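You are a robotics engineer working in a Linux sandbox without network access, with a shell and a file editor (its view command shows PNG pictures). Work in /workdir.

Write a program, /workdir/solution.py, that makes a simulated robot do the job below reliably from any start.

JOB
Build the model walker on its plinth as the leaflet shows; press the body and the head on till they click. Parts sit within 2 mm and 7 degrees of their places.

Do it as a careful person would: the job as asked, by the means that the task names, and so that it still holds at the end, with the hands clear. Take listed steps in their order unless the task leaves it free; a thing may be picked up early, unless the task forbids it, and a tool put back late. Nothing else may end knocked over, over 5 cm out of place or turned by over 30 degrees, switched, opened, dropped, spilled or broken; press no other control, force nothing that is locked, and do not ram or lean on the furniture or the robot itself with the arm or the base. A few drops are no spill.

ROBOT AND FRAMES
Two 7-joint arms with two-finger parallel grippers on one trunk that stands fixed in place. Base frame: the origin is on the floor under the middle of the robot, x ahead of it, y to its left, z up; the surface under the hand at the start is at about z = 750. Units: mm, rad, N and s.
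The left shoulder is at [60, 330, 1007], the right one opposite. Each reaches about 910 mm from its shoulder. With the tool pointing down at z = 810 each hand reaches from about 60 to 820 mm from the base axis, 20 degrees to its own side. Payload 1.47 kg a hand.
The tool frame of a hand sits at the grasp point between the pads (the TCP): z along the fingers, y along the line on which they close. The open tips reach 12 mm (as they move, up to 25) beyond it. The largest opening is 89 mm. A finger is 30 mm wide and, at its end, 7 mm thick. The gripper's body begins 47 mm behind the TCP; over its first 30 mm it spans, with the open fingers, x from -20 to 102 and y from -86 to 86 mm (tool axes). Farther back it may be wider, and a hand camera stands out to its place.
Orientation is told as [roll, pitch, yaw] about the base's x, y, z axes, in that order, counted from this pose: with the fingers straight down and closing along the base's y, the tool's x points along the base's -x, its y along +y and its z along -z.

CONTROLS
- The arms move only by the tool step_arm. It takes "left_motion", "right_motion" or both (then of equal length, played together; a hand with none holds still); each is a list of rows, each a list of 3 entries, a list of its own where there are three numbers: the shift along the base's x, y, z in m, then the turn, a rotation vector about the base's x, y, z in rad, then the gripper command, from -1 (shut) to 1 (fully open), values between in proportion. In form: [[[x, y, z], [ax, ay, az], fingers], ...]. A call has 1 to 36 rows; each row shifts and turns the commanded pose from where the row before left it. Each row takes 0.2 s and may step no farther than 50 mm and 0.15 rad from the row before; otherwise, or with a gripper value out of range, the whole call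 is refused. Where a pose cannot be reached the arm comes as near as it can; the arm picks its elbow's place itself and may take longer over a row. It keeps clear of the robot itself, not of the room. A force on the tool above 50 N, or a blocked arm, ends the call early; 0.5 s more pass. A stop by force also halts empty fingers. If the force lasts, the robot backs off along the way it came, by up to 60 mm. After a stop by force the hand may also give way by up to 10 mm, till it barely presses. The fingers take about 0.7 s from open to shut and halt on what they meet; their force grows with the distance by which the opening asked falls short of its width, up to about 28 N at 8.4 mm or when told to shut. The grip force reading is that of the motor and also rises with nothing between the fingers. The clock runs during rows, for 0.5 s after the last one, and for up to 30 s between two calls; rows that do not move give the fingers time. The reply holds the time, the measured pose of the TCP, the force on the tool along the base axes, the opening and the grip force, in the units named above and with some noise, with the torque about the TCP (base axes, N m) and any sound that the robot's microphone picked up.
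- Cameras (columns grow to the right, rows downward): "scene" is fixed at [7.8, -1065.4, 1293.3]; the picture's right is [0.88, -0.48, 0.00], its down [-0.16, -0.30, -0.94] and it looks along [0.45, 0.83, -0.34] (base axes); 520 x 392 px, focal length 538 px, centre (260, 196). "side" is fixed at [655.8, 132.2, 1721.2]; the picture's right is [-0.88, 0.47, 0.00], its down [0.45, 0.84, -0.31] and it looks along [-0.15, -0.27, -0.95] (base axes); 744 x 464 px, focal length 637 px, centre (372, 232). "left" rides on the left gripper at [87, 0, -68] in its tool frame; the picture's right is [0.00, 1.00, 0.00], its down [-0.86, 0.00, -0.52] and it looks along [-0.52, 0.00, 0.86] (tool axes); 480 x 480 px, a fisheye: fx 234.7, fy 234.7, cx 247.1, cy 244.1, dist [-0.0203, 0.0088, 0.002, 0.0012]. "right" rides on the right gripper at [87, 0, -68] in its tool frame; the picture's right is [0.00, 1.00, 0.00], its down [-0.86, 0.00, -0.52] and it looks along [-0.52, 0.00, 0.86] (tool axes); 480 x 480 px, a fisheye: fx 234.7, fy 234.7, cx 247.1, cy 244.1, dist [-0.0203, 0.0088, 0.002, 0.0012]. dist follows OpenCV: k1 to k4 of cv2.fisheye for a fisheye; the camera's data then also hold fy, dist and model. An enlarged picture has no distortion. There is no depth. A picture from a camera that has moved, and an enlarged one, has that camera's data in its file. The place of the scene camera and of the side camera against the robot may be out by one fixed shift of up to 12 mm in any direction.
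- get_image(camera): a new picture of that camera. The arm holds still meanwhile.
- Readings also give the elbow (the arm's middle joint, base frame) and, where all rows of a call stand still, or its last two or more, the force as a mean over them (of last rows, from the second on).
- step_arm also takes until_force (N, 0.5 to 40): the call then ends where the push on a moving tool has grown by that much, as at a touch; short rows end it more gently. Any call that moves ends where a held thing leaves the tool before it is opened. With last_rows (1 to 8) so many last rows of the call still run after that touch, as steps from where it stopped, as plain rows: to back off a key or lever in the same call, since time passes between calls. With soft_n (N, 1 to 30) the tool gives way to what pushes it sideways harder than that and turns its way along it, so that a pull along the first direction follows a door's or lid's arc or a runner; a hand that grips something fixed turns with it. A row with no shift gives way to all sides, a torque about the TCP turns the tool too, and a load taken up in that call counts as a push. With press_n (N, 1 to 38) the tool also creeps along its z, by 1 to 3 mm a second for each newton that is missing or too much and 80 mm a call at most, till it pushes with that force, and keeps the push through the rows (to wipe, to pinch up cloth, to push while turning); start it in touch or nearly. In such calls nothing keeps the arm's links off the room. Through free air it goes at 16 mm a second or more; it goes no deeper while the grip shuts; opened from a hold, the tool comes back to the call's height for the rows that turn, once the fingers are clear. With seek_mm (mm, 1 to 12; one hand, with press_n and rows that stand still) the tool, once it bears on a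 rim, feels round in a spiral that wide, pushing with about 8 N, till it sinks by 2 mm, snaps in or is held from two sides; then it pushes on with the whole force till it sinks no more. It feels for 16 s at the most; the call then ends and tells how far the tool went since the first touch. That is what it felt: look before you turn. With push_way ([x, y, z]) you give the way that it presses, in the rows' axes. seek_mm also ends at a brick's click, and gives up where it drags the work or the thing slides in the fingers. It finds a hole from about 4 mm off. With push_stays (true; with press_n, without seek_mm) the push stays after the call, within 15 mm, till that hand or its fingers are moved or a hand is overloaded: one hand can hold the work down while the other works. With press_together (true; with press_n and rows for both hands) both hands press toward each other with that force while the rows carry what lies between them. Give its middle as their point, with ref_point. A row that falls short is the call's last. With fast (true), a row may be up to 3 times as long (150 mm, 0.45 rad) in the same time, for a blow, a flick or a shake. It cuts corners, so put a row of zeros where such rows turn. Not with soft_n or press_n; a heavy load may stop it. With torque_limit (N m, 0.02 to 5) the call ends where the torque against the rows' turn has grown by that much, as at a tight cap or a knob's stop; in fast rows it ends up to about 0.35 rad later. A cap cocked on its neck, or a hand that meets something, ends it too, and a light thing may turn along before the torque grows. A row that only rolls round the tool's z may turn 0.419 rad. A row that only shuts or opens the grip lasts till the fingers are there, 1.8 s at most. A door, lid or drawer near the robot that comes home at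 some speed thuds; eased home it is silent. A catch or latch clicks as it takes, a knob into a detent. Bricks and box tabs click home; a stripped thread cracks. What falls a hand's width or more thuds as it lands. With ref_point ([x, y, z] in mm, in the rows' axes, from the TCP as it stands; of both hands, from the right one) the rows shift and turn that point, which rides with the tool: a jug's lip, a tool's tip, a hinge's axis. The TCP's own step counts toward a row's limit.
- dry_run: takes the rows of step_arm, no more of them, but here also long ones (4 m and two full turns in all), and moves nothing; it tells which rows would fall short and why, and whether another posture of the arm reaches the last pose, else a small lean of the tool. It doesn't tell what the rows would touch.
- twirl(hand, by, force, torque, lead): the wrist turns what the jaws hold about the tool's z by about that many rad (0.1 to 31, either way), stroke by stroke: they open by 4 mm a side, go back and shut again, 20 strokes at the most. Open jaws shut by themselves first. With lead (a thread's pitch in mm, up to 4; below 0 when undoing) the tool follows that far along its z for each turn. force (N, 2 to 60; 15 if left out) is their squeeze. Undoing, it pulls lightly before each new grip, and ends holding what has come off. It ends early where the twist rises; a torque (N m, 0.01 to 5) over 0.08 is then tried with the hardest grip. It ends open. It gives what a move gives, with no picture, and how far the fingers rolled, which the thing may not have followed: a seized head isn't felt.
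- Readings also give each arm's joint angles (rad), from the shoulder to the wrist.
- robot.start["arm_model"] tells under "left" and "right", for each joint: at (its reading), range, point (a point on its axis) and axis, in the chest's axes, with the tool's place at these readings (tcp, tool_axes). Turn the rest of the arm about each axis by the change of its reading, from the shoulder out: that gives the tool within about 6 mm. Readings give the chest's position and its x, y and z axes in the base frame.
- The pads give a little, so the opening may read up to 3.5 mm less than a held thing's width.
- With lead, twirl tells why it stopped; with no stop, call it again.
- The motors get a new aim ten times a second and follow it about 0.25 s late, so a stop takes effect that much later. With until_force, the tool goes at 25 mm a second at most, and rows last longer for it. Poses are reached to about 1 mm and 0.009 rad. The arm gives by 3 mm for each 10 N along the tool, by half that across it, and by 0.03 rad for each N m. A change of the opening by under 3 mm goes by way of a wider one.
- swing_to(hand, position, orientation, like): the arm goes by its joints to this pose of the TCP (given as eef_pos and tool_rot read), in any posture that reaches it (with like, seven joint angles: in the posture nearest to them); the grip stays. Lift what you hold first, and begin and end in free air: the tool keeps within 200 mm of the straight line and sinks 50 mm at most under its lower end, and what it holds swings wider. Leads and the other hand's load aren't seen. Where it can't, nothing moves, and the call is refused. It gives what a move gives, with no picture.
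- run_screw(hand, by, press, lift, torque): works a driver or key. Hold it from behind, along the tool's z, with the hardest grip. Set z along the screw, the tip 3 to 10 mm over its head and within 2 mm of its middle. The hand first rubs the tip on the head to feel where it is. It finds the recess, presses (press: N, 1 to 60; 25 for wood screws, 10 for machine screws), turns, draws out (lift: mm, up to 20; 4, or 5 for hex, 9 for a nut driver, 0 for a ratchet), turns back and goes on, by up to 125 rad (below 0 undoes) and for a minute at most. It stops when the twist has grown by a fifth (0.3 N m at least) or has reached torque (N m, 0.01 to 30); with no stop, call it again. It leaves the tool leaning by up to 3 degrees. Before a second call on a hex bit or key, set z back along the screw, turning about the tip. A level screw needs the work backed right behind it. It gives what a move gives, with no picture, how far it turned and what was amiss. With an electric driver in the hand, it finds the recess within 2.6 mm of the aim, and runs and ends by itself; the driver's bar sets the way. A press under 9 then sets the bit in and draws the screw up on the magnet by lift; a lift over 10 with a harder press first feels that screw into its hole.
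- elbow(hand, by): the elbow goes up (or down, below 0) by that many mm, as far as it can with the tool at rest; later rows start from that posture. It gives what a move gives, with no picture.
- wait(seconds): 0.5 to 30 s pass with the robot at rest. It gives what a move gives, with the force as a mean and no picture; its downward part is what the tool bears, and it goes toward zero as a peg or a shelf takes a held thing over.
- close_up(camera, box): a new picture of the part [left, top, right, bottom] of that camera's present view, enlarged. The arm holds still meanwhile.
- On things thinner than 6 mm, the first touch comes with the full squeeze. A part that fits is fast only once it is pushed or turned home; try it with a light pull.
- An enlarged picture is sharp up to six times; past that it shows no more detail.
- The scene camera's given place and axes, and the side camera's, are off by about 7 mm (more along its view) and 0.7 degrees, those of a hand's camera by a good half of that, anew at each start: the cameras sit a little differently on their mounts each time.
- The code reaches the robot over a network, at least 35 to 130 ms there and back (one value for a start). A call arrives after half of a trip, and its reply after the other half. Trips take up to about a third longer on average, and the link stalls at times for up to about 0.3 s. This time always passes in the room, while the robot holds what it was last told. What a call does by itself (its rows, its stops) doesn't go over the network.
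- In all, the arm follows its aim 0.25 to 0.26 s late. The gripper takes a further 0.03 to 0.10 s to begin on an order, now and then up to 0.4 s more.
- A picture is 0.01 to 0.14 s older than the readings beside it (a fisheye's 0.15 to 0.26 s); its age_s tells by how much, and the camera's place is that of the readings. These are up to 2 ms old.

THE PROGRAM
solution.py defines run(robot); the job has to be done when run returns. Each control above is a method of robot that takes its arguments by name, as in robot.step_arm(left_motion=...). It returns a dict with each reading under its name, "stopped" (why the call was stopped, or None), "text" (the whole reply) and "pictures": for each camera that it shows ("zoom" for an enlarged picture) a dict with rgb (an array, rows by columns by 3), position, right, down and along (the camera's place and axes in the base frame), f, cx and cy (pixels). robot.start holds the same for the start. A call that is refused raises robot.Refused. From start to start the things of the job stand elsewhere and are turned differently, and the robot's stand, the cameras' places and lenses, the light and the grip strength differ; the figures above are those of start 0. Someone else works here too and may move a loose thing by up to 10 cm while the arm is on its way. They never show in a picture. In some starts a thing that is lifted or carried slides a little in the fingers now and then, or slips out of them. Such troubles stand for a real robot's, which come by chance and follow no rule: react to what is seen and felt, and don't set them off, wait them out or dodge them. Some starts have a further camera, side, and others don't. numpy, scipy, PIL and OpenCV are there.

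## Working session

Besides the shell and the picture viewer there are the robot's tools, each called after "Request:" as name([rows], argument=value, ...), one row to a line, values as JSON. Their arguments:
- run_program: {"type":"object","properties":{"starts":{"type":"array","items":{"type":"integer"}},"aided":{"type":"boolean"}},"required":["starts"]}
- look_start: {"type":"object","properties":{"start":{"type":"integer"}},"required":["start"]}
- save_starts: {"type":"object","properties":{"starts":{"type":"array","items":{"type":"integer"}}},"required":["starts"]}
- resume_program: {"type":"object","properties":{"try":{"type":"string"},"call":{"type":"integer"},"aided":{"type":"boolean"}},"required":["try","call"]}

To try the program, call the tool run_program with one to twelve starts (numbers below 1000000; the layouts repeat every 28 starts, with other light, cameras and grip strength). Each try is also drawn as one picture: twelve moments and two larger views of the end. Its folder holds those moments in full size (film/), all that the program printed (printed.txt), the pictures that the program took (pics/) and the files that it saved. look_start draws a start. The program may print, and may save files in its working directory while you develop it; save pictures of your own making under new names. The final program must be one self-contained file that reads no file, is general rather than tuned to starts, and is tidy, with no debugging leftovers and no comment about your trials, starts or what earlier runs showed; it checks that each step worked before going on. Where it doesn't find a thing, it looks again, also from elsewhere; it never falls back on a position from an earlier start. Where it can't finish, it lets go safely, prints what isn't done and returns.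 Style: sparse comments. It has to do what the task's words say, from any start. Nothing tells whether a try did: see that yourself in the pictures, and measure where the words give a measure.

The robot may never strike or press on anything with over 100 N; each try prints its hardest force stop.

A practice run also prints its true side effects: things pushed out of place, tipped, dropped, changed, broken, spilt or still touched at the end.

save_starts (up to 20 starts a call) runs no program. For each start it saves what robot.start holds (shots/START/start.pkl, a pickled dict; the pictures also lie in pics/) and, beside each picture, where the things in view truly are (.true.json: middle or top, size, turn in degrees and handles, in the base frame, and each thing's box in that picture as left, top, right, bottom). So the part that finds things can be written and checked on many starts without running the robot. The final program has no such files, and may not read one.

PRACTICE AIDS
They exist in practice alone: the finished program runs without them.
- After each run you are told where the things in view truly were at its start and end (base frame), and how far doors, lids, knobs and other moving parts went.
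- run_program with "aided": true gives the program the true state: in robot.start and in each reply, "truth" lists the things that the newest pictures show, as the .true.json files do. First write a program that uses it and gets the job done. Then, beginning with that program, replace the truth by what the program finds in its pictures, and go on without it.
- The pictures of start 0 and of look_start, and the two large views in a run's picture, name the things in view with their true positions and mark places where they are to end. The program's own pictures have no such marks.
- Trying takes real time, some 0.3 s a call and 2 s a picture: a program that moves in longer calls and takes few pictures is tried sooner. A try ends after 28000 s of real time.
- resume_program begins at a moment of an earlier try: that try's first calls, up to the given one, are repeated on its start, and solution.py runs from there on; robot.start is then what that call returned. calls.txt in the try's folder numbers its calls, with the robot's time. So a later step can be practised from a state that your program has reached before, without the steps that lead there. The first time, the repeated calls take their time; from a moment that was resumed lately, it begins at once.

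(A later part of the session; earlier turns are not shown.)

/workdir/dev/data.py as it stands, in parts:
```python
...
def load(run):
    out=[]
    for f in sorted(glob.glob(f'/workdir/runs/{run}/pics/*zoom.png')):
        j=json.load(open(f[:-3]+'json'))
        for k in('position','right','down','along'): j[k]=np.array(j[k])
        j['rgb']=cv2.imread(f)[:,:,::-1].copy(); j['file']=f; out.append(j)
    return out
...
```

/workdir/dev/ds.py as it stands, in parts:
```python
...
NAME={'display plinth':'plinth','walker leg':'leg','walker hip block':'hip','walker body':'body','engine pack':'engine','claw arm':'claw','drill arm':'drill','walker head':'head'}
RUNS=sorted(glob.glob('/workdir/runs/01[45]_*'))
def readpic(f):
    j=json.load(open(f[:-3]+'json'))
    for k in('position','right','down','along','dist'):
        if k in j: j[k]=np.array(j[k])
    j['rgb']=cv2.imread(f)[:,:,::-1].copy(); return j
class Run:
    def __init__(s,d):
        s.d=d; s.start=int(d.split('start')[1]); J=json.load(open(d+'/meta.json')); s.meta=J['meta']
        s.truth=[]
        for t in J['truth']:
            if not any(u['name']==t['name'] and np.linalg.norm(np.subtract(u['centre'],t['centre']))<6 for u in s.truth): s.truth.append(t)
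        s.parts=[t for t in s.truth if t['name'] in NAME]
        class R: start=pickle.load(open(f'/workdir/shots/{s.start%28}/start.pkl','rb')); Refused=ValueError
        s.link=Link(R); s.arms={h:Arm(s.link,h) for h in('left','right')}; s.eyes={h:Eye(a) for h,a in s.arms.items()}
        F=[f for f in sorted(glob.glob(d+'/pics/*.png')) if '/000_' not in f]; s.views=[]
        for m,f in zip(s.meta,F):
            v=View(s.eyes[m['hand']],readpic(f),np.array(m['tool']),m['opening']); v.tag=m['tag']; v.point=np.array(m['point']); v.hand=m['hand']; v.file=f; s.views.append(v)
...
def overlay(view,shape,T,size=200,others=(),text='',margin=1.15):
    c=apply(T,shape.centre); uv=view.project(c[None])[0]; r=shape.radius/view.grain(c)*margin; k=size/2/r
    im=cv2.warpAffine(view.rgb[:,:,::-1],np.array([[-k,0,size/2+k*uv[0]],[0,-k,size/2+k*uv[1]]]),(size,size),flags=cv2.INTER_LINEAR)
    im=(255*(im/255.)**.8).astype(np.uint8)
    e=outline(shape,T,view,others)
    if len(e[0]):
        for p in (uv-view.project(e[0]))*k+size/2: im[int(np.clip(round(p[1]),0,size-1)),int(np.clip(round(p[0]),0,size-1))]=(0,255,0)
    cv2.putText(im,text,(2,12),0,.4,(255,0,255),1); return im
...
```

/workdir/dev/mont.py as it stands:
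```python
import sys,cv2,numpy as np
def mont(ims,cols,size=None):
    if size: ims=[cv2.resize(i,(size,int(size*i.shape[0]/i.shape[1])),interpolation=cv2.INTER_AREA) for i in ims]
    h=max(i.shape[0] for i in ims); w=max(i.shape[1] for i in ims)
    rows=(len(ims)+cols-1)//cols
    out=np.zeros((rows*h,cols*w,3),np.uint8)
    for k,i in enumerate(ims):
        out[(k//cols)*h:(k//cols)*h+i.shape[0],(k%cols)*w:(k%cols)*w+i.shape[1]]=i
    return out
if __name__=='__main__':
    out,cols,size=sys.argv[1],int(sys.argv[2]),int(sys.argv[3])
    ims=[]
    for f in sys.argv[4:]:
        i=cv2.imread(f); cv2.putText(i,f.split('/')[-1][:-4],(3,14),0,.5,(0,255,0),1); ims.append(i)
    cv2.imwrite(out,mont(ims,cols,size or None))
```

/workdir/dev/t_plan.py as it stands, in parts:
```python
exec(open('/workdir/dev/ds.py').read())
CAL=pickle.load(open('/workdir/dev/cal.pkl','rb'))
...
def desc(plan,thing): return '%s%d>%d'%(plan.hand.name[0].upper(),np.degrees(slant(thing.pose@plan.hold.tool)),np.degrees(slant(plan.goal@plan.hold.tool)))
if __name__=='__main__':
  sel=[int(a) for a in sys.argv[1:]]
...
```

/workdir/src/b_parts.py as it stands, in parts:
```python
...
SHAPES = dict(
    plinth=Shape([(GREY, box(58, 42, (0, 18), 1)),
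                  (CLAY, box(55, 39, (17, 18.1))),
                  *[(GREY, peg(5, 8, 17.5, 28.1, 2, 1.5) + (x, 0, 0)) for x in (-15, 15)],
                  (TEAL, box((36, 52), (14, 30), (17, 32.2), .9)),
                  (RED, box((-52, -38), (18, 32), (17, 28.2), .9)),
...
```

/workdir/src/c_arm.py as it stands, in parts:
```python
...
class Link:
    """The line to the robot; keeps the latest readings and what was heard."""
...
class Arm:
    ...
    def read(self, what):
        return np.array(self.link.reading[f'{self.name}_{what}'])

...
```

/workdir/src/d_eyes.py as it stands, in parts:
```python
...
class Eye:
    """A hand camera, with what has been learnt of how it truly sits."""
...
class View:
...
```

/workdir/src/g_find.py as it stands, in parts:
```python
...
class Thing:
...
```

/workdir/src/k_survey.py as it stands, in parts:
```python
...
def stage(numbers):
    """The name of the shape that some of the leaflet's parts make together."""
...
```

```bash
cd /workdir && cat > dev/show.py <<'EOF'
"""show.py RUN fitnumbers... -> /tmp/v.png overlays of logged fits (v12 = plain view 12)"""
exec(open('/workdir/dev/ds.py').read())
class Logged:
    def __init__(s,d):
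        s.d=d if '/' in d else '/workdir/runs/'+d; D=pickle.load(open(s.d+'/dev.pkl','rb')); s.meta,s.fits=D['views'],D['fits']
        s.F=[f for f in sorted(glob.glob(s.d+'/pics/*.png')) if '/000_' not in f and ('zoom' in f or 'left' in f or 'right' in f)]
        assert len(s.F)==len(s.meta),(len(s.F),len(s.meta))
        class R: start=pickle.load(open('/workdir/shots/0/start.pkl','rb')); Refused=ValueError
        s.link=Link(R); s.eyes={h:Eye(Arm(s.link,h)) for h in('left','right')}
    def view(s,n):
        m=s.meta[n]; v=View(s.eyes[m['hand']],readpic(s.F[n]),m['tool'],m['opening']); v.truth=m['truth']; v.n=n; return v
    def fit(s,i):
        f=s.fits[i]
        for h,(a,b,c,d) in f['eyes'].items(): e=s.eyes[h]; e.error,e.zoom,e.doubt,e.balance=a,b,c,d
        for k in [f['kind']]+(f['arg'] if isinstance(f['arg'],list) else []):
            if k and k not in SHAPES: stage([0]+[int(c) for c in k[6:]])
        return f,[s.view(n) for n in f['views']],[Thing(k,T) for k,T in f['others']]
if __name__=='__main__':
    L=Logged(sys.argv[1]); ims=[]; S=int(os.environ.get('S',300))
    for a in sys.argv[2:]:
        if a[0]=='v': im=cv2.resize(L.view(int(a[1:])).rgb[:,:,::-1],(S,S),interpolation=cv2.INTER_AREA); cv2.putText(im,a,(2,12),0,.4,(255,0,255),1); ims.append(im); continue
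        f,V,O=L.fit(int(a))
        for v in V[:3]: ims.append(overlay(v,SHAPES[f['kind']],f['T'],S,O,'#%s %s v%d'%(a,f['kind'],v.n),1.25))
    n=1500//S
    while len(ims)>n and len(ims)%n: ims.append(np.zeros_like(ims[0]))
    cv2.imwrite('/tmp/v.png',np.vstack([np.hstack(ims[i:i+n]) for i in range(0,len(ims),n)]))
EOF
ls runs/018_start35/pics | head -12; python dev/show.py 018_start35 11 12 34 35 36 37 41 44 71 v37
```

```text
000_left.json
000_left.png
000_right.json
000_right.png
000_scene.json
000_scene.png
000_side.json
000_side.png
004_left.json
004_left.png
005_right.json
005_right.png
```

View /tmp/v.png

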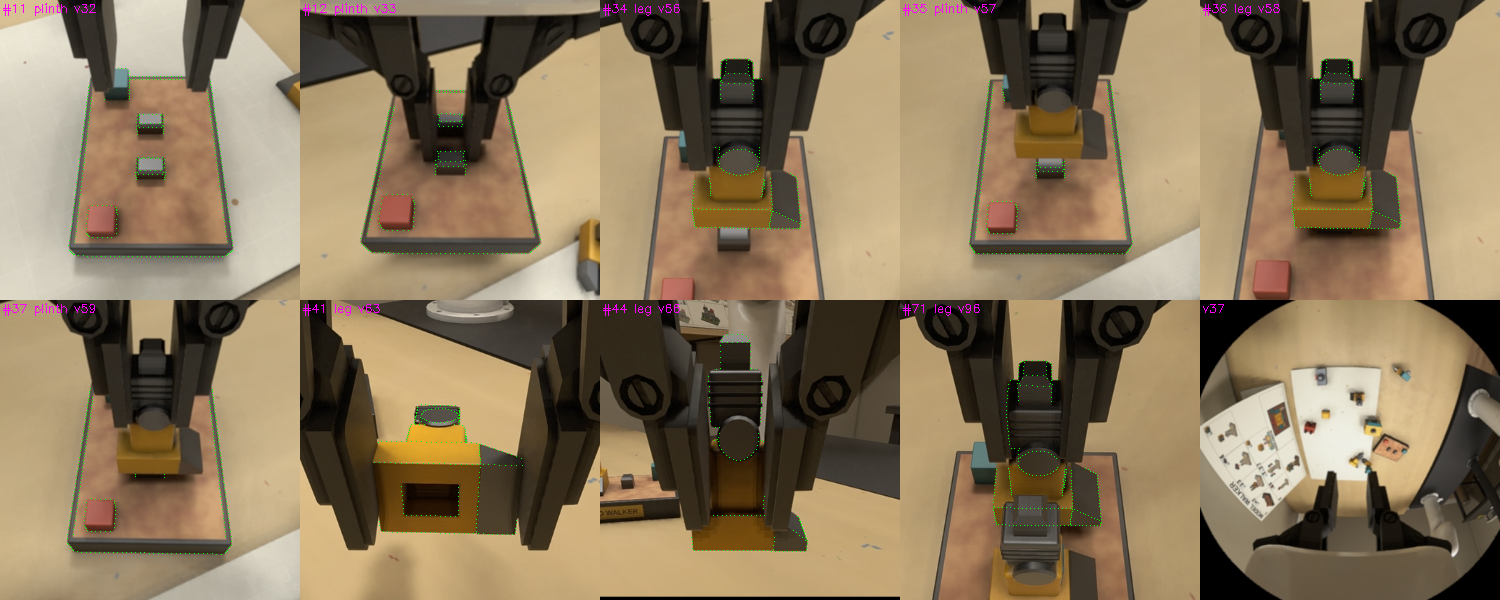

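```bash
cd /workdir; wc -l src/*.py; cat dev/mk.sh; cat src/a_geom.py src/b_parts.py
```

```text
  182 src/a_geom.py
   80 src/b_parts.py
  159 src/c_arm.py
   97 src/d_eyes.py
  100 src/e_colour.py
  159 src/f_fit.py
  147 src/g_find.py
  144 src/h_room.py
  180 src/i_plan.py
  101 src/j_hand.py
  194 src/k_survey.py
  231 src/l_build.py
 1774 total
#!/bin/bash
cd /workdir; cat src/*.py > solution.py; [ "$1" = final ] || cat dev/hook.py >> solution.py; python -c "import ast;ast.parse(open('/workdir/solution.py').read())" && wc -l solution.py
"""Builds the model walker on its plinth. Units: mm, rad, N. Poses are 4x4 matrices."""
import collections
import functools
import itertools
import math

import cv2
import numpy as np
from scipy.ndimage import map_coordinates
from scipy.spatial import ConvexHull, cKDTree
from scipy.spatial.transform import Rotation

# ---------------------------------------------------------------- geometry

X, Y, Z = np.eye(3)


def unit(v):
    v = np.asarray(v, float)
    return v / np.maximum(np.linalg.norm(v, axis=-1, keepdims=True), 1e-12)


def rot(v):
    return cv2.Rodrigues(np.asarray(v, float))[0]


def rotvec(R):
    return Rotation.from_matrix(R[:3, :3]).as_rotvec()


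def pose(p=(0, 0, 0), R=np.eye(3)):
    T = np.eye(4)
    T[:3, :3], T[:3, 3] = R, p
    return T


def inv(T):
    return pose(-T[:3, :3].T @ T[:3, 3], T[:3, :3].T)


def apply(T, points):
    return np.asarray(points) @ T[:3, :3].T + T[:3, 3]


def shifted(T, d):
    return pose(T[:3, 3] + d, T[:3, :3])


def turned(T, w, about):
    R = rot(w)
    return pose(about + R @ (T[:3, 3] - about), R @ T[:3, :3])


def gap(A, B, point=(0, 0, 0)):
    """Distance (at a point of the body) and angle between two poses."""
    cos = (np.trace(A[:3, :3].T @ B[:3, :3]) - 1) / 2
    return np.linalg.norm(apply(A, point) - apply(B, point)), math.acos(min(1, max(-1, cos)))


def angle(a, b):
    return math.acos(min(1, max(-1, float(unit(a) @ unit(b)))))


def tilt(T):
    return angle(T[:3, 2], Z)


def heading(T):
    return math.atan2(T[1, 0] - T[0, 1], T[0, 0] + T[1, 1])


def wrap(a):
    return (a + math.pi) % (2 * math.pi) - math.pi


def arc(a, b):
    """The shortest rotation that takes direction a to b."""
    axis = np.cross(a, b)
    if np.linalg.norm(axis) < 1e-6:
        axis = np.cross(a, X if abs(unit(a)[0]) < .9 else Y)
    return rot(unit(axis) * angle(a, b))


def sphere(n):
    k = np.arange(n) + .5
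    z, a = 1 - 2 * k / n, k * math.pi * (3 - 5 ** .5)
    return np.c_[np.sqrt(1 - z * z) * np.cos(a), np.sqrt(1 - z * z) * np.sin(a), z]


def box(x, y, z, r=0):
    """Corners of a box given by its three ranges (a number: symmetric), rounded by r."""
    spans = np.array([(-s, s) if np.isscalar(s) else s for s in (x, y, z)], float)
    if not r:
        return np.array(list(itertools.product(*spans)))
    octant = unit([d for d in itertools.product(range(3), repeat=3) if sum(d) == 2])
    middle, half = spans.mean(1), np.abs(np.diff(spans)[:, 0]) / 2 - r
    return np.vstack([middle + np.array(s) * (half + r * octant)
                      for s in itertools.product((-1, 1), repeat=3)])


def disc(axis, centre, radius, n=16):
    a = np.arange(n) * 2 * math.pi / n
    return np.roll(np.c_[0 * a, np.cos(a), np.sin(a)], axis, 1) * radius * 1.01 + centre


def rod(axis, centre, radius, span):
    return np.vstack([disc(axis, np.add(centre, np.eye(3)[axis] * s), radius) for s in span])


def peg(x, y, z0, z1, chamfer, inset):
    return np.vstack([box(x, y, (z0, z1 - chamfer)), box(x - inset, y - inset, (z1, z1))])


YELLOW, TEAL, RED, GREY, CLAY, WHITE, WOOD, PLAIN, STEEL = range(9)


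class Shape:
    """A union of coloured convex solids, each given by its corner points."""

    def __init__(self, solids, step=1.5):
        self.colours, self.step = np.array([c for c, _ in solids] + [-1]), step
        self.solids = [np.asarray(v, float) for _, v in solids]
        self.corners = np.vstack(self.solids)
        self.low, self.high = self.corners.min(0), self.corners.max(0)
        self.centre = (self.low + self.high) / 2
        self.radius = np.linalg.norm(self.corners - self.centre, axis=1).max()
        self.hull = self.corners[ConvexHull(self.corners).vertices]
        self.planes, self.facets, edges = [], [], []
        for k, verts in enumerate(self.solids):
            hull = ConvexHull(verts)
            eq = hull.equations
            self.planes.append(eq[np.unique(eq.round(4), axis=0, return_index=True)[1]])
            self.facets += [(verts[tri], e[:3]) for tri, e in zip(hull.simplices, eq)]
            for i, (tri, around) in enumerate(zip(hull.simplices, hull.neighbors)):
                for m, j in enumerate(around):
                    if j > i and eq[i, :3] @ eq[j, :3] < .9999:
                        a, b = verts[np.delete(tri, m)]
                        length = np.linalg.norm(b - a)
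                        n = int(length / step + .5)
                        edges += [np.r_[a + (b - a) * (s + .5) / n, (b - a) / length, eq[i, :3], eq[j, :3], k]
                                  for s in range(n)]
        self.edges = np.array(edges)
        limit = np.array([.87 if len(v) <= 20 else .62 for v in self.solids])[self.edges[:, 12].astype(int)]
        self.sharp = (self.edges[:, 6:9] * self.edges[:, 9:12]).sum(1) < limit
        self.balls = np.array([np.r_[v.mean(0), np.linalg.norm(v - v.mean(0), axis=1).max()]
                               for v in self.solids])

    def cloud(self):
        return np.vstack([self.edges[::2, :3], self.surface(2.5 * self.step)])

    def mass_centre(self):
        return np.average(self.balls[:, :3], 0, [ConvexHull(v).volume for v in self.solids])

    def cast(self, origin, rays):
        """For unit rays from one origin: how far off the first solid is, and its number (-1: none)."""
        depth, first = np.full(len(rays), np.inf), np.full(len(rays), -1)
        to = self.balls[:, :3] - origin
        near = (to ** 2).sum(1) - (rays @ to.T) ** 2 < self.balls[:, 3] ** 2
        for k in np.flatnonzero(near.any(0)):
            i = np.flatnonzero(near[:, k])
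            normals, offsets = self.planes[k][:, :3], self.planes[k][:, 3]
            slope = normals @ rays[i].T + 1e-12
            t = -(normals @ origin + offsets)[:, None] / slope
            enter = np.where(slope < 0, t, 0).max(0)
            hit = (enter < np.where(slope > 0, t, np.inf).min(0)) & (enter < depth[i])
            depth[i[hit]], first[i[hit]] = enter[hit], k
        return depth, first

    def distance(self, points):
        """About how far points are from the shape; below zero inside."""
        return np.min([(p[:, :3] @ points.T + p[:, 3:]).max(0) for p in self.planes], axis=0)

    def surface(self, step):
        """Points spread over the outer surface."""
        rng = np.random.default_rng(0)
        corners, normals = (np.array(v) for v in zip(*self.facets))
        area = np.linalg.norm(np.cross(corners[:, 1] - corners[:, 0], corners[:, 2] - corners[:, 0]), axis=1) / 2
        i = np.searchsorted(np.cumsum(area), np.arange(step ** 2 / 2, area.sum() - 1e-6, step ** 2))
        points = np.einsum('nk,nkd->nd', rng.dirichlet((1, 1, 1), len(i)), corners[i])
        return points[self.distance(points + .05 * normals[i]) > 0]


# ---------------------------------------------------------------- the parts
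# Each part's origin is the middle of its underside; its front faces -y.

def socket(x, y, at=(0, 0, 0)):
    return PLAIN, box(x, y, (-.05, 1)) + at


def arm_solids(side):
    return [(TEAL, box(9, 12, (28.6, 50.6), 1.7)),
            (GREY, box(5.7, 5.8, (14, 30))),
            (YELLOW, box(9, (-20.1, 11), (0, 15.4), 1.4)),
            (GREY, peg(4, 4, 8.5, 20.1, 2, 1.5)[:, ::-1] * (side, 1, 1) + (0, 0, 39.6)),
            (PLAIN, box((-side * 9.3, -side * 8), 10.1, (40.7, 46.6)))]


SHAPES = dict(
    plinth=Shape([(GREY, box(58, 42, (0, 18), 1)),
                  (CLAY, box(55, 39, (17, 18.1))),
                  *[(GREY, peg(5, 8, 17.5, 28.1, 2, 1.5) + (x, 0, 0)) for x in (-15, 15)],
                  (TEAL, box((36, 52), (14, 30), (17, 32.2), .9)),
                  (RED, box((-52, -38), (18, 32), (17, 28.2), .9)),
                  (PLAIN, box(28, (-42.3, -41), (4.1, 14.5)))], 2.5),
    leg=Shape([(YELLOW, box(11.5, (-14, 16), (0, 13.8))),
               (GREY, np.vstack([box(11.5, (-14, -14), (0, 13.5)), box(11.5, (-26.2, -26.2), (0, 4))])),
               (YELLOW, box(8.5, (-10, 9), (13, 36.1), 1.3)),
               (TEAL, box(5.4, (-10.7, -9), (18.3, 33.9))),
               (GREY, rod(0, (0, -1.1, 39), 6.45, (-10, 10))),
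               (GREY, box(7, 8.1, (42.2, 58.3), .9)),
               (GREY, peg(4.5, 4.5, 58, 67.4, 2, 1.5)),
               socket(5.2, 8.2)]),
    hip=Shape([(GREY, box(24.5, 13, (0, 17.9))),
               (GREY, rod(2, (0, 0, 0), 12.1, (17.5, 21.05))),
               (GREY, peg(6, 6, 20.5, 31.1, 2, 1.5)),
               (RED, np.vstack([box(8, (-17, -12.5), (10, 17)), box(3.7, (-17, -12.5), (.1, .1))])),
               socket(4.7, 4.7, (-15, 0, 0)), socket(4.7, 4.7, (15, 0, 0))]),
    body=Shape([(YELLOW, box(25, 17, (0, 42))),
                (GREY, rod(2, (0, -1, 0), 9, (41.5, 44.2))),
                (GREY, peg(4.5, 4.5, 44, 52.3, 2, 1.5) + (0, -1, 0)),
                (TEAL, np.vstack([box(23.1, (-17, -17), (10, 41.2)), box(18.1, (-24.1, -24.1), (18, 35.2))])),
                (GREY, np.vstack([box(7, (20.8, 23.8), (8, 31.2)), box(5, (21.6, 23), (34.2, 34.2))])),
                (GREY, box(1.8, (16.5, 21.3), (8, 34.2))),
                (PLAIN, box(25.05, (-5.2, 3.2), (26.3, 34.7))),
                (PLAIN, box(22, (-17.3, -16), (2.5, 8.1))),
                socket(6.1, 6.1, (0, -1, 0))]),
    engine=Shape([(RED, box(17, 10.5, (0, 34.1))),
                  *[(GREY, rod(2, (x, 2.5, 0), r, span)) for x in (-9, 9)
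                    for r, span in ((3.9, (33.5, 44.7)), (4.76, (44.7, 47.2)))],
                  (PLAIN, box(3.3, (-10.55, -7.7), (-.05, 28.5))),
                  (PLAIN, box(7.35, (-7.7, -4.1), (-.05, 1))),
                  *[(GREY, box(12, (9.5, 10.9), (z - 1.3, z + 1.3))) for z in (8.3, 13.3, 18.3, 23.3)]]),
    claw=Shape(arm_solids(1) + [
        (GREY, np.vstack([box((3 * s, 9 * s), (-19.5, -29.2), (1.3, 13.4)),
                          box((3 * s, 3.1 * s), (-37.2, -37.2), (1.3, 13.4))])) for s in (-1, 1)]),
    drill=Shape(arm_solids(-1) + [
        (STEEL, np.vstack([disc(1, (0, -20.1, 7.4), 8.1), disc(1, (0, -40.3, 7.4), .4)]))]),
    head=Shape([(YELLOW, box(11.9, 11.4, (0, 16.2))),
                (YELLOW, np.vstack([box(12.1, 11.6, (16.2, 16.2)), box(8, 8, (21.3, 21.3))])),
                (GREY, box(9.9, (-12.2, -10), (7.4, 13.6))),
                (TEAL, box(8.45, (-12.8, -10), (8.9, 12.4))),
                socket(4.6, 4.6, (0, -.5, 0))], 1),
    board=Shape([(WHITE, box(240, 130, (0, 9)))], 8),
    leaflet=Shape([(WHITE, np.vstack([box(210, (0, 2), (0, 0)), box(210, (134, 136), (265, 265))]))], 8),
    stand=Shape([(WHITE, np.vstack([box(212, (-5, 193), (0, 0)), box(212, (129, 140), (267, 267))]))], 5))

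# The leaflet's steps: a part's place on the plinth, its way in and how long that is, where it
# waits before it lines up, and the numbers of the parts that carry it (the plinth is 0).
Step = collections.namedtuple('Step', 'kind place way travel aside parents clicks')
STEPS = [Step('plinth', (0, 0, 0), -Z, 0, 0, (), False),
         Step('leg', (-15, 0, 18), -Z, 10, 0, (0,), False),
         Step('leg', (15, 0, 18), -Z, 10, 2 * X, (0,), False),
         Step('hip', (0, 0, 76.3), -Z, 9, 0, (1, 2), False),
         Step('body', (0, 1, 97.35), -Z, 10, 0, (3,), True),
         Step('engine', (0, 29.2, 103.35), -Z, 28, 3 * Y, (4,), False),
         Step('claw', (-34, 0, 88.25), X, 11, -2 * X, (4,), False),
         Step('drill', (34, 0, 88.25), -X, 11, 2 * X, (4,), False),
         Step('head', (0, .5, 141.55), -Z, 8, 0, (4,), True)]

PARTS = dict.fromkeys(step.kind for step in STEPS[1:])
```

```bash
cd /workdir; cat src/c_arm.py src/d_eyes.py src/e_colour.py
```

```text
# ---------------------------------------------------------------- arms

DOWN = np.diag([-1., 1., -1.])
WIDEST = 89
STRETCH = 636       # the longest usable span from shoulder to wrist


class Trouble(Exception):
    """A step did not work; it is tried afresh."""


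def tip_reach(width):
    """How far the finger tips stand beyond the TCP at an opening."""
    return math.sqrt(55 ** 2 - (width / 2 - 9.5) ** 2) - 30.5


@functools.lru_cache(256)
def hand_boxes(width, squeeze=None):
    """Boxes (low and high corners, tool frame) round a gripper that closes from width to squeeze."""
    inner, outer = (squeeze or width) / 2, width / 2
    front, back = max(tip_reach(2 * inner), tip_reach(width)), tip_reach(width)
    finger = [[(-15.5, inner, back - 40), (15.5, outer + 7.5, front)],
              [(-8, inner + 7, back - 45), (8, outer + 13.5, front - 9)],
              [(-16, inner, back - 62), (16, outer + 28, front - 40)],
              [(-16, 0, back - 90), (16, outer + 42, front - 62)]]
    body = [[(-24, -52, -77), (24, 52, -47)], [(-42, -57, -190), (42, 57, -75)],
            [(-56, -21, -123), (-28, 21, -80)], [(30, -15, -143), (93, 15, -82)],
            [(67, -20, -108), (113, 20, -57)], [(-65, -65, -310), (65, 65, -190)]]
    return np.sort(np.concatenate([finger, np.multiply(finger, (1, -1, 1)), body]), axis=1)


def box_corners(boxes):
    return boxes[:, box((0, 1), (0, 1), (0, 1)).astype(int), range(3)].reshape(-1, 3)


def box_distances(boxes, points):
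    """For each box, about how near the nearest of the points is."""
    return np.max([np.maximum(boxes[:, :1, k] - points[:, k], points[:, k] - boxes[:, 1:, k])
                   for k in range(3)], axis=0).min(1)


class Refusal(Trouble):
    """The robot would not carry out a call."""


class Link:
    """The line to the robot; keeps the latest readings and what was heard."""

    def __init__(self, robot):
        self.robot, self.reading, self.heard = robot, robot.start, []

    def call(self, control, **args):
        try:
            reply = getattr(self.robot, control)(**args)
        except self.robot.Refused as refusal:
            raise Refusal(f'{control} was refused: {refusal}') from None
        if 'left_eef_pos' in reply:
            self.reading = reply
        if reply.get('heard'):
            self.heard.append(str(reply['heard']))
        return reply


class Arm:
    def __init__(self, link, name):
        self.link, self.name = link, name
        start = link.robot.start
        model = start['arm_model'][name]
        chest = pose(start['chest position'], np.array(start['chest axes']).T)
        self.axes, self.points = np.array(model['axis']) @ chest[:3, :3].T, apply(chest, model['point'])
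        self.zero, self.limits = np.array(model['at']), np.array(model['range'])
        self.tool = chest @ pose(model['tcp'], np.array(model['tool_axes']).T)
        self.shoulder = self.points[0]
        self.side = np.sign(self.shoulder[1])
        self.fingers = 1.

    def read(self, what):
        return np.array(self.link.reading[f'{self.name}_{what}'])

    @property
    def pose(self):
        return pose(self.read('eef_pos'), Rotation.from_euler('xyz', self.read('tool_rot')).as_matrix() @ DOWN)

    @property
    def opening(self):
        return float(np.clip(self.read('opening'), 0, WIDEST))

    def forward(self, joints):
        """The tool's pose at these joint angles, with each joint's axis and place."""
        R, p, axes, points = np.eye(3), np.zeros(3), [], []
        for axis, point, turn in zip(self.axes, self.points, joints - self.zero):
            axes.append(R @ axis)
            points.append(R @ point + p)
            R = R @ rot(axis * turn)
            p = points[-1] - R @ point
        return pose(p, R) @ self.tool, np.array(axes), np.array(points)

    def solve(self, T, seed=None, spare=.2):
        """Joint angles, elbow up, that bring the tool to T; None where it is out of reach."""
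        flange = apply(T, (0, 0, -247)) - self.shoulder
        if not 200 < np.linalg.norm(flange) < STRETCH + 76 or (flange + self.shoulder)[1] * self.side < -220:
            return None
        if seed is None:
            q = np.array([math.atan2(flange[1], flange[0]) * self.axes[0, 2], .2, 0, 1.5, 0, 1.3, 0])
            now, axes, _ = self.forward(q)
            q[6] = rotvec(arc(T[:3, 2], now[:3, 2]) @ T[:3, :3] @ now[:3, :3].T) @ axes[6]
        else:
            q = np.array(seed)
        free = [0, 1, 3, 4, 5, 6]
        for _ in range(25):
            now, axes, points = self.forward(q)
            miss = np.r_[(T[:3, 3] - now[:3, 3]) / 300, rotvec(T[:3, :3] @ now[:3, :3].T)]
            if np.abs(miss).max() < 1e-3:
                break
            J = np.c_[np.cross(axes, now[:3, 3] - points) / 300, axes][free]
            step = np.linalg.solve(J @ J.T + 1e-3 * np.eye(6), J @ miss)
            q[free] += step / max(1, np.abs(step).max() / .5)
        else:
            return None
        if seed is None:
            q[6] = wrap(q[6])
        inside = (q > self.limits[:, 0] + spare).all() and (q < self.limits[:, 1] - spare).all()
        easy = np.linalg.norm(points[4] - self.shoulder) < STRETCH and q[3] < 2.7 and abs(q[4]) < 2.2
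        return q if inside and easy else None

    def swing(self, joints, splits=2):
        """Goes to these joint angles; in halves, if the robot finds no way at once."""
        T = self.forward(joints)[0]
        try:
            reply = self.link.call('swing_to', hand=self.name, position=T[:3, 3].tolist(), like=joints.tolist(),
                                   orientation=Rotation.from_matrix(T[:3, :3] @ DOWN).as_euler('xyz').tolist())
        except Refusal:
            if not splits:
                raise
            self.swing((self.read('joint angles') + joints) / 2, splits - 1)
            self.swing(joints, splits - 1)
        else:
            if reply['stopped']:
                raise Trouble(f'the swing was stopped: {reply["stopped"]}')

    def step(self, shift, turn=np.zeros(3), speed=100, rest=1, **feel):
        """Shifts and turns the tool evenly; tells whether it was stopped on the way."""
        n = int(max(1, np.ceil(np.linalg.norm(shift) / (speed / 5)), np.ceil(np.linalg.norm(turn) / .1)))
        rows = [[(np.asarray(shift) / n / 1000).tolist(), (turn / n).tolist(), self.fingers]] * n
        rows += [[[0, 0, 0], [0, 0, 0], self.fingers]] * rest
        for i in range(0, len(rows), 36):
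            if self.link.call('step_arm', **{f'{self.name}_motion': rows[i:i + 36]}, **feel)['stopped']:
                return True
        return False

    def move(self, T, **how):
        now = self.pose
        return self.step(T[:3, 3] - now[:3, 3], rotvec(T[:3, :3] @ now[:3, :3].T), **how)

    def grip(self, width):
        self.fingers = float(np.clip(2 * width / WIDEST - 1, -1, 1))
        self.step(np.zeros(3), rest=0)


# ---------------------------------------------------------------- cameras

def camera_pose(picture):
    U, _, V = np.linalg.svd(np.array([picture[k] for k in ('right', 'down', 'along')], float).T)
    return pose(picture['position'], U @ V)


def through_lens(lens, points, zoom=1.):
    """Pixels of points that are given in a camera's own axes."""
    if 'dist' in lens:
        r = np.hypot(points[..., 0], points[..., 1]) + 1e-9
        off_axis = np.arctan2(r, points[..., 2])
        scale = off_axis * np.polyval(np.r_[lens['dist'][::-1], 1], off_axis ** 2) / r
    else:
        scale = 1 / np.maximum(points[..., 2], 1e-3)
    return points[..., :2] * scale[..., None] * lens['f'] * zoom + (lens['cx'], lens['cy'])


def hidden_by_hand(tool, opening, origin, points):
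    """Whether a gripper stands between its own camera and these points."""
    boxes = hand_boxes(opening)[:10] + np.array([-1, 1])[:, None] * (.7, .3, .7)
    start = apply(inv(tool), origin)
    way = apply(inv(tool), points) - start + 1e-9
    enter, leave = 0, 1
    for k in range(3):
        a, b = ((boxes[:, end, k, None] - start[k]) / way[:, k] for end in (0, 1))
        enter, leave = np.maximum(enter, np.minimum(a, b)), np.minimum(leave, np.maximum(a, b))
    return (enter < leave).any(0)


class Eye:
    """A hand camera, with what has been learnt of how it truly sits."""

    def __init__(self, arm):
        self.arm = arm
        self.lens = arm.link.robot.start['pictures'][arm.name]
        self.mount = inv(arm.pose) @ camera_pose(self.lens)
        self.error, self.zoom, self.balance = np.eye(4), 1., np.ones(3, np.float32)
        self.doubt = 6.

    def at(self, tool):
        return tool @ self.mount @ self.error

    def sees(self, tool, point, size, opening=WIDEST):
        camera = self.at(tool)
        rim = point + sphere(8) * size / 2
        return (angle(point - camera[:3, 3], camera[:3, 2]) < .9
                and not hidden_by_hand(tool, opening, camera[:3, 3], rim).any())

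    def glance(self):
        reply = self.arm.link.call('get_image', camera=self.arm.name)
        return View(self, reply['pictures'][self.arm.name], self.arm.pose, self.arm.opening)

    def look(self, point, size):
        """An enlarged picture that just takes in a ball of this size."""
        rim = apply(inv(self.at(self.arm.pose)), point + sphere(60) * size / 2)
        uv = through_lens(self.lens, rim)
        middle, half = np.clip((uv.min(0) + uv.max(0)) / 2, 12, 468), np.ptp(uv, axis=0) / 2
        half = np.maximum(half * (1 - .3 * min(1, angle(rim.mean(0), Z) ** 2)), 12)
        frame = np.clip(np.r_[middle - half, middle + half], 0, 480).round()
        reply = self.arm.link.call('close_up', camera=self.arm.name, box=[int(v) for v in frame])
        return View(self, reply['pictures']['zoom'], self.arm.pose, self.arm.opening)


class View:
    def __init__(self, eye, picture, tool, opening):
        self.eye, self.lens, self.tool, self.opening = eye, picture, tool, opening
        self.given, self.rgb = camera_pose(picture), np.asarray(picture['rgb'], np.uint8)

    @property
    def pose(self):
        return self.given @ self.eye.error

    @property
    def origin(self):
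        return self.pose[:3, 3]

    def project(self, points):
        return through_lens(self.lens, apply(inv(self.pose), points), self.eye.zoom)

    def grain(self, point):
        """The size of a pixel at a point."""
        across = arc(Z, point - self.origin).T[:2]
        return 1 / max(np.linalg.norm(self.project(point + across) - self.project(point), axis=1).min(), .05)

    def covers(self, points):
        uv = self.project(points)
        inside = ((uv > 2) & (uv < np.array(self.rgb.shape[1::-1]) - 3)).all(1)
        inside &= unit(points - self.origin) @ self.pose[:3, 2] > .5
        return inside & ~hidden_by_hand(self.tool, self.opening, self.origin, points)

    def colours(self, uv):
        """The picture's colours at a two-dimensional array of pixels, freed of the camera's cast."""
        uv = uv.astype(np.float32)
        return cv2.remap(self.rgb, uv[..., 0], uv[..., 1], cv2.INTER_LINEAR, borderMode=cv2.BORDER_REPLICATE) * self.eye.balance


# ---------------------------------------------------------------- colours

TABLE_COLOUR = np.array([205, 172, 124], np.float32)
# Mean and spread of log red/green, log green/blue and log brightness, once the table has its own colour.
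PALETTE = [
    (YELLOW, (.31, .95, 4.82), (.04, .26, .2)), (YELLOW, (.36, .85, 4.32), (.03, .17, .25)),
    (YELLOW, (.4, 1.1, 4.23), (.04, .18, .28)),
    (TEAL, (-.3, .08, 4.09), (.12, .06, .25)), (TEAL, (-.48, -.03, 4.72), (.12, .04, .22)),
    (RED, (.76, .3, 4.06), (.1, .07, .28)), (RED, (.71, .19, 4.64), (.09, .05, .22)),
    (GREY, (.18, .22, 3.86), (.09, .09, .28)), (GREY, (.07, .1, 4.02), (.04, .04, .28)),
    (GREY, (.03, .02, 4.5), (.03, .03, .33)),
    (CLAY, (.33, .33, 4.9), (.03, .04, .2)),
    (WHITE, (.06, .11, 5.2), (.025, .03, .19)), (WHITE, (.04, .09, 5.41), (.03, .04, .13)),
    (WHITE, (0, 0, 5.4), (.09, .1, .12)),
    (WOOD, (.18, .34, 4.88), (.025, .035, .21)), (WOOD, (.16, .3, 5.12), (.025, .035, .16))]


def colour_table():
    level = np.log(((np.arange(64) + .5) / 3.5) ** 2 + 10).astype(np.float32)
    r, g, b = np.meshgrid(level, level, level, indexing='ij', sparse=True)
    odds = np.zeros((64, 64, 64, 9), np.float32)
    for colour, mean, spread in PALETTE:
        far = sum(((v - m) / s) ** 2 for v, m, s in zip((r - g, g - b, (r + g + b) / 3), mean, spread))
        odds[..., colour] += (1 + far / 6) ** -4.5 / np.prod(spread)
    odds /= odds.sum(-1, keepdims=True)
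    odds[..., PLAIN] = .8 * odds[..., :CLAY].sum(-1) + .15
    odds[..., STEEL] = odds[..., :PLAIN] @ (.1, .4, .1, .95, .5, .7, .5)
    return odds.reshape(-1, 9)


COLOUR_TABLE = colour_table()


def colour_odds(rgb):
    """For each pixel, how likely it is to be of each colour."""
    level = np.minimum(np.sqrt(rgb) * 3.5, 63).astype(np.int32)
    return COLOUR_TABLE[level[..., 0] << 12 | level[..., 1] << 6 | level[..., 2]]


def paint(shape, T, origin, points):
    """The colour (-1: none) and depth of a shape on the rays from an origin through points."""
    start = apply(inv(T), origin)
    depth, solid = shape.cast(start, unit(apply(inv(T), points.reshape(-1, 3)) - start))
    return shape.colours[solid].reshape(points.shape[:-1]), depth.reshape(points.shape[:-1])


def in_line(thing, origin, point, reach):
    return np.linalg.norm(np.cross(thing.centre - origin, unit(point - origin))) < thing.shape.radius + reach


class Patch:
    """A square of a view, seen head-on, with how well each colour would explain each of its pixels."""

    def __init__(self, view, centre, half, step, others=()):
        self.origin, self.centre, self.step = view.origin, centre, step
        self.axes, self.n = arc(Z, centre - self.origin), math.ceil(half / step)
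        line = np.arange(-self.n, self.n + 1) * step
        self.grid = centre + np.stack(np.meshgrid(line, line), -1) @ self.axes.T[:2]
        odds = colour_odds(view.colours(view.project(self.grid)))
        self.open = view.covers(self.grid.reshape(-1, 3)).reshape(odds.shape[:2]).astype(np.float32)
        for other in others:
            if in_line(other, self.origin, centre, 1.5 * half):
                colour = paint(other.shape, other.pose, self.origin, self.grid)[0]
                self.open *= np.where(colour < 0, 1, 1 - np.take_along_axis(odds, colour[..., None], 2)[..., 0])
        self.gain = (2 * odds - 1) * self.open[..., None] * step ** 2

    def pixels(self, points):
        local = (points - self.origin) @ self.axes
        return local[..., :2] / local[..., 2:] * np.linalg.norm(self.centre - self.origin) / self.step + self.n

    def score(self, shape, T):
        """The area that a pose explains less the area that it gets wrong, and the area that it covers."""
        colour = paint(shape, T, self.origin, self.grid)[0]
        on = colour >= 0
        return self.gain[on, colour[on]].sum(), self.open[on].sum() * self.step ** 2

    def slide(self, shape, T, shifts):
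        """The same gain for many shifts of a pose."""
        centre, n = apply(T, shape.centre), math.ceil(1.1 * shape.radius / self.step)
        line = np.arange(-n, n + 1) * self.step
        colour = paint(shape, T, self.origin, centre + np.stack(np.meshgrid(line, line), -1) @ self.axes.T[:2])[0]
        total = np.zeros(self.open.shape, np.float32)
        for c in set(colour.flat) - {-1}:
            total += cv2.filter2D(self.gain[..., c], -1, (colour == c).astype(np.float32), borderType=cv2.BORDER_CONSTANT)
        return map_coordinates(total, self.pixels(centre + shifts).T[::-1], order=1, cval=total.min())


def lattice(*spans):
    """All combinations of shifts, each span being a direction, a reach and a step."""
    lines = [np.outer(np.arange(-(reach // step), reach // step + 1) * step, way) for way, reach, step in spans]
    return sum(line.reshape((-1,) + (1,) * k + (3,)) for k, line in enumerate(lines)).reshape(-1, 3)


def align(shape, T, patches, shifts):
    """The best of some shifts of a pose, and its gain."""
    gain = sum(patch.slide(shape, T, shifts) for patch in patches)
    best = (gain - .02 * (shifts ** 2).sum(1) ** .5).argmax()
    return shifted(T, shifts[best]), gain[best]
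```

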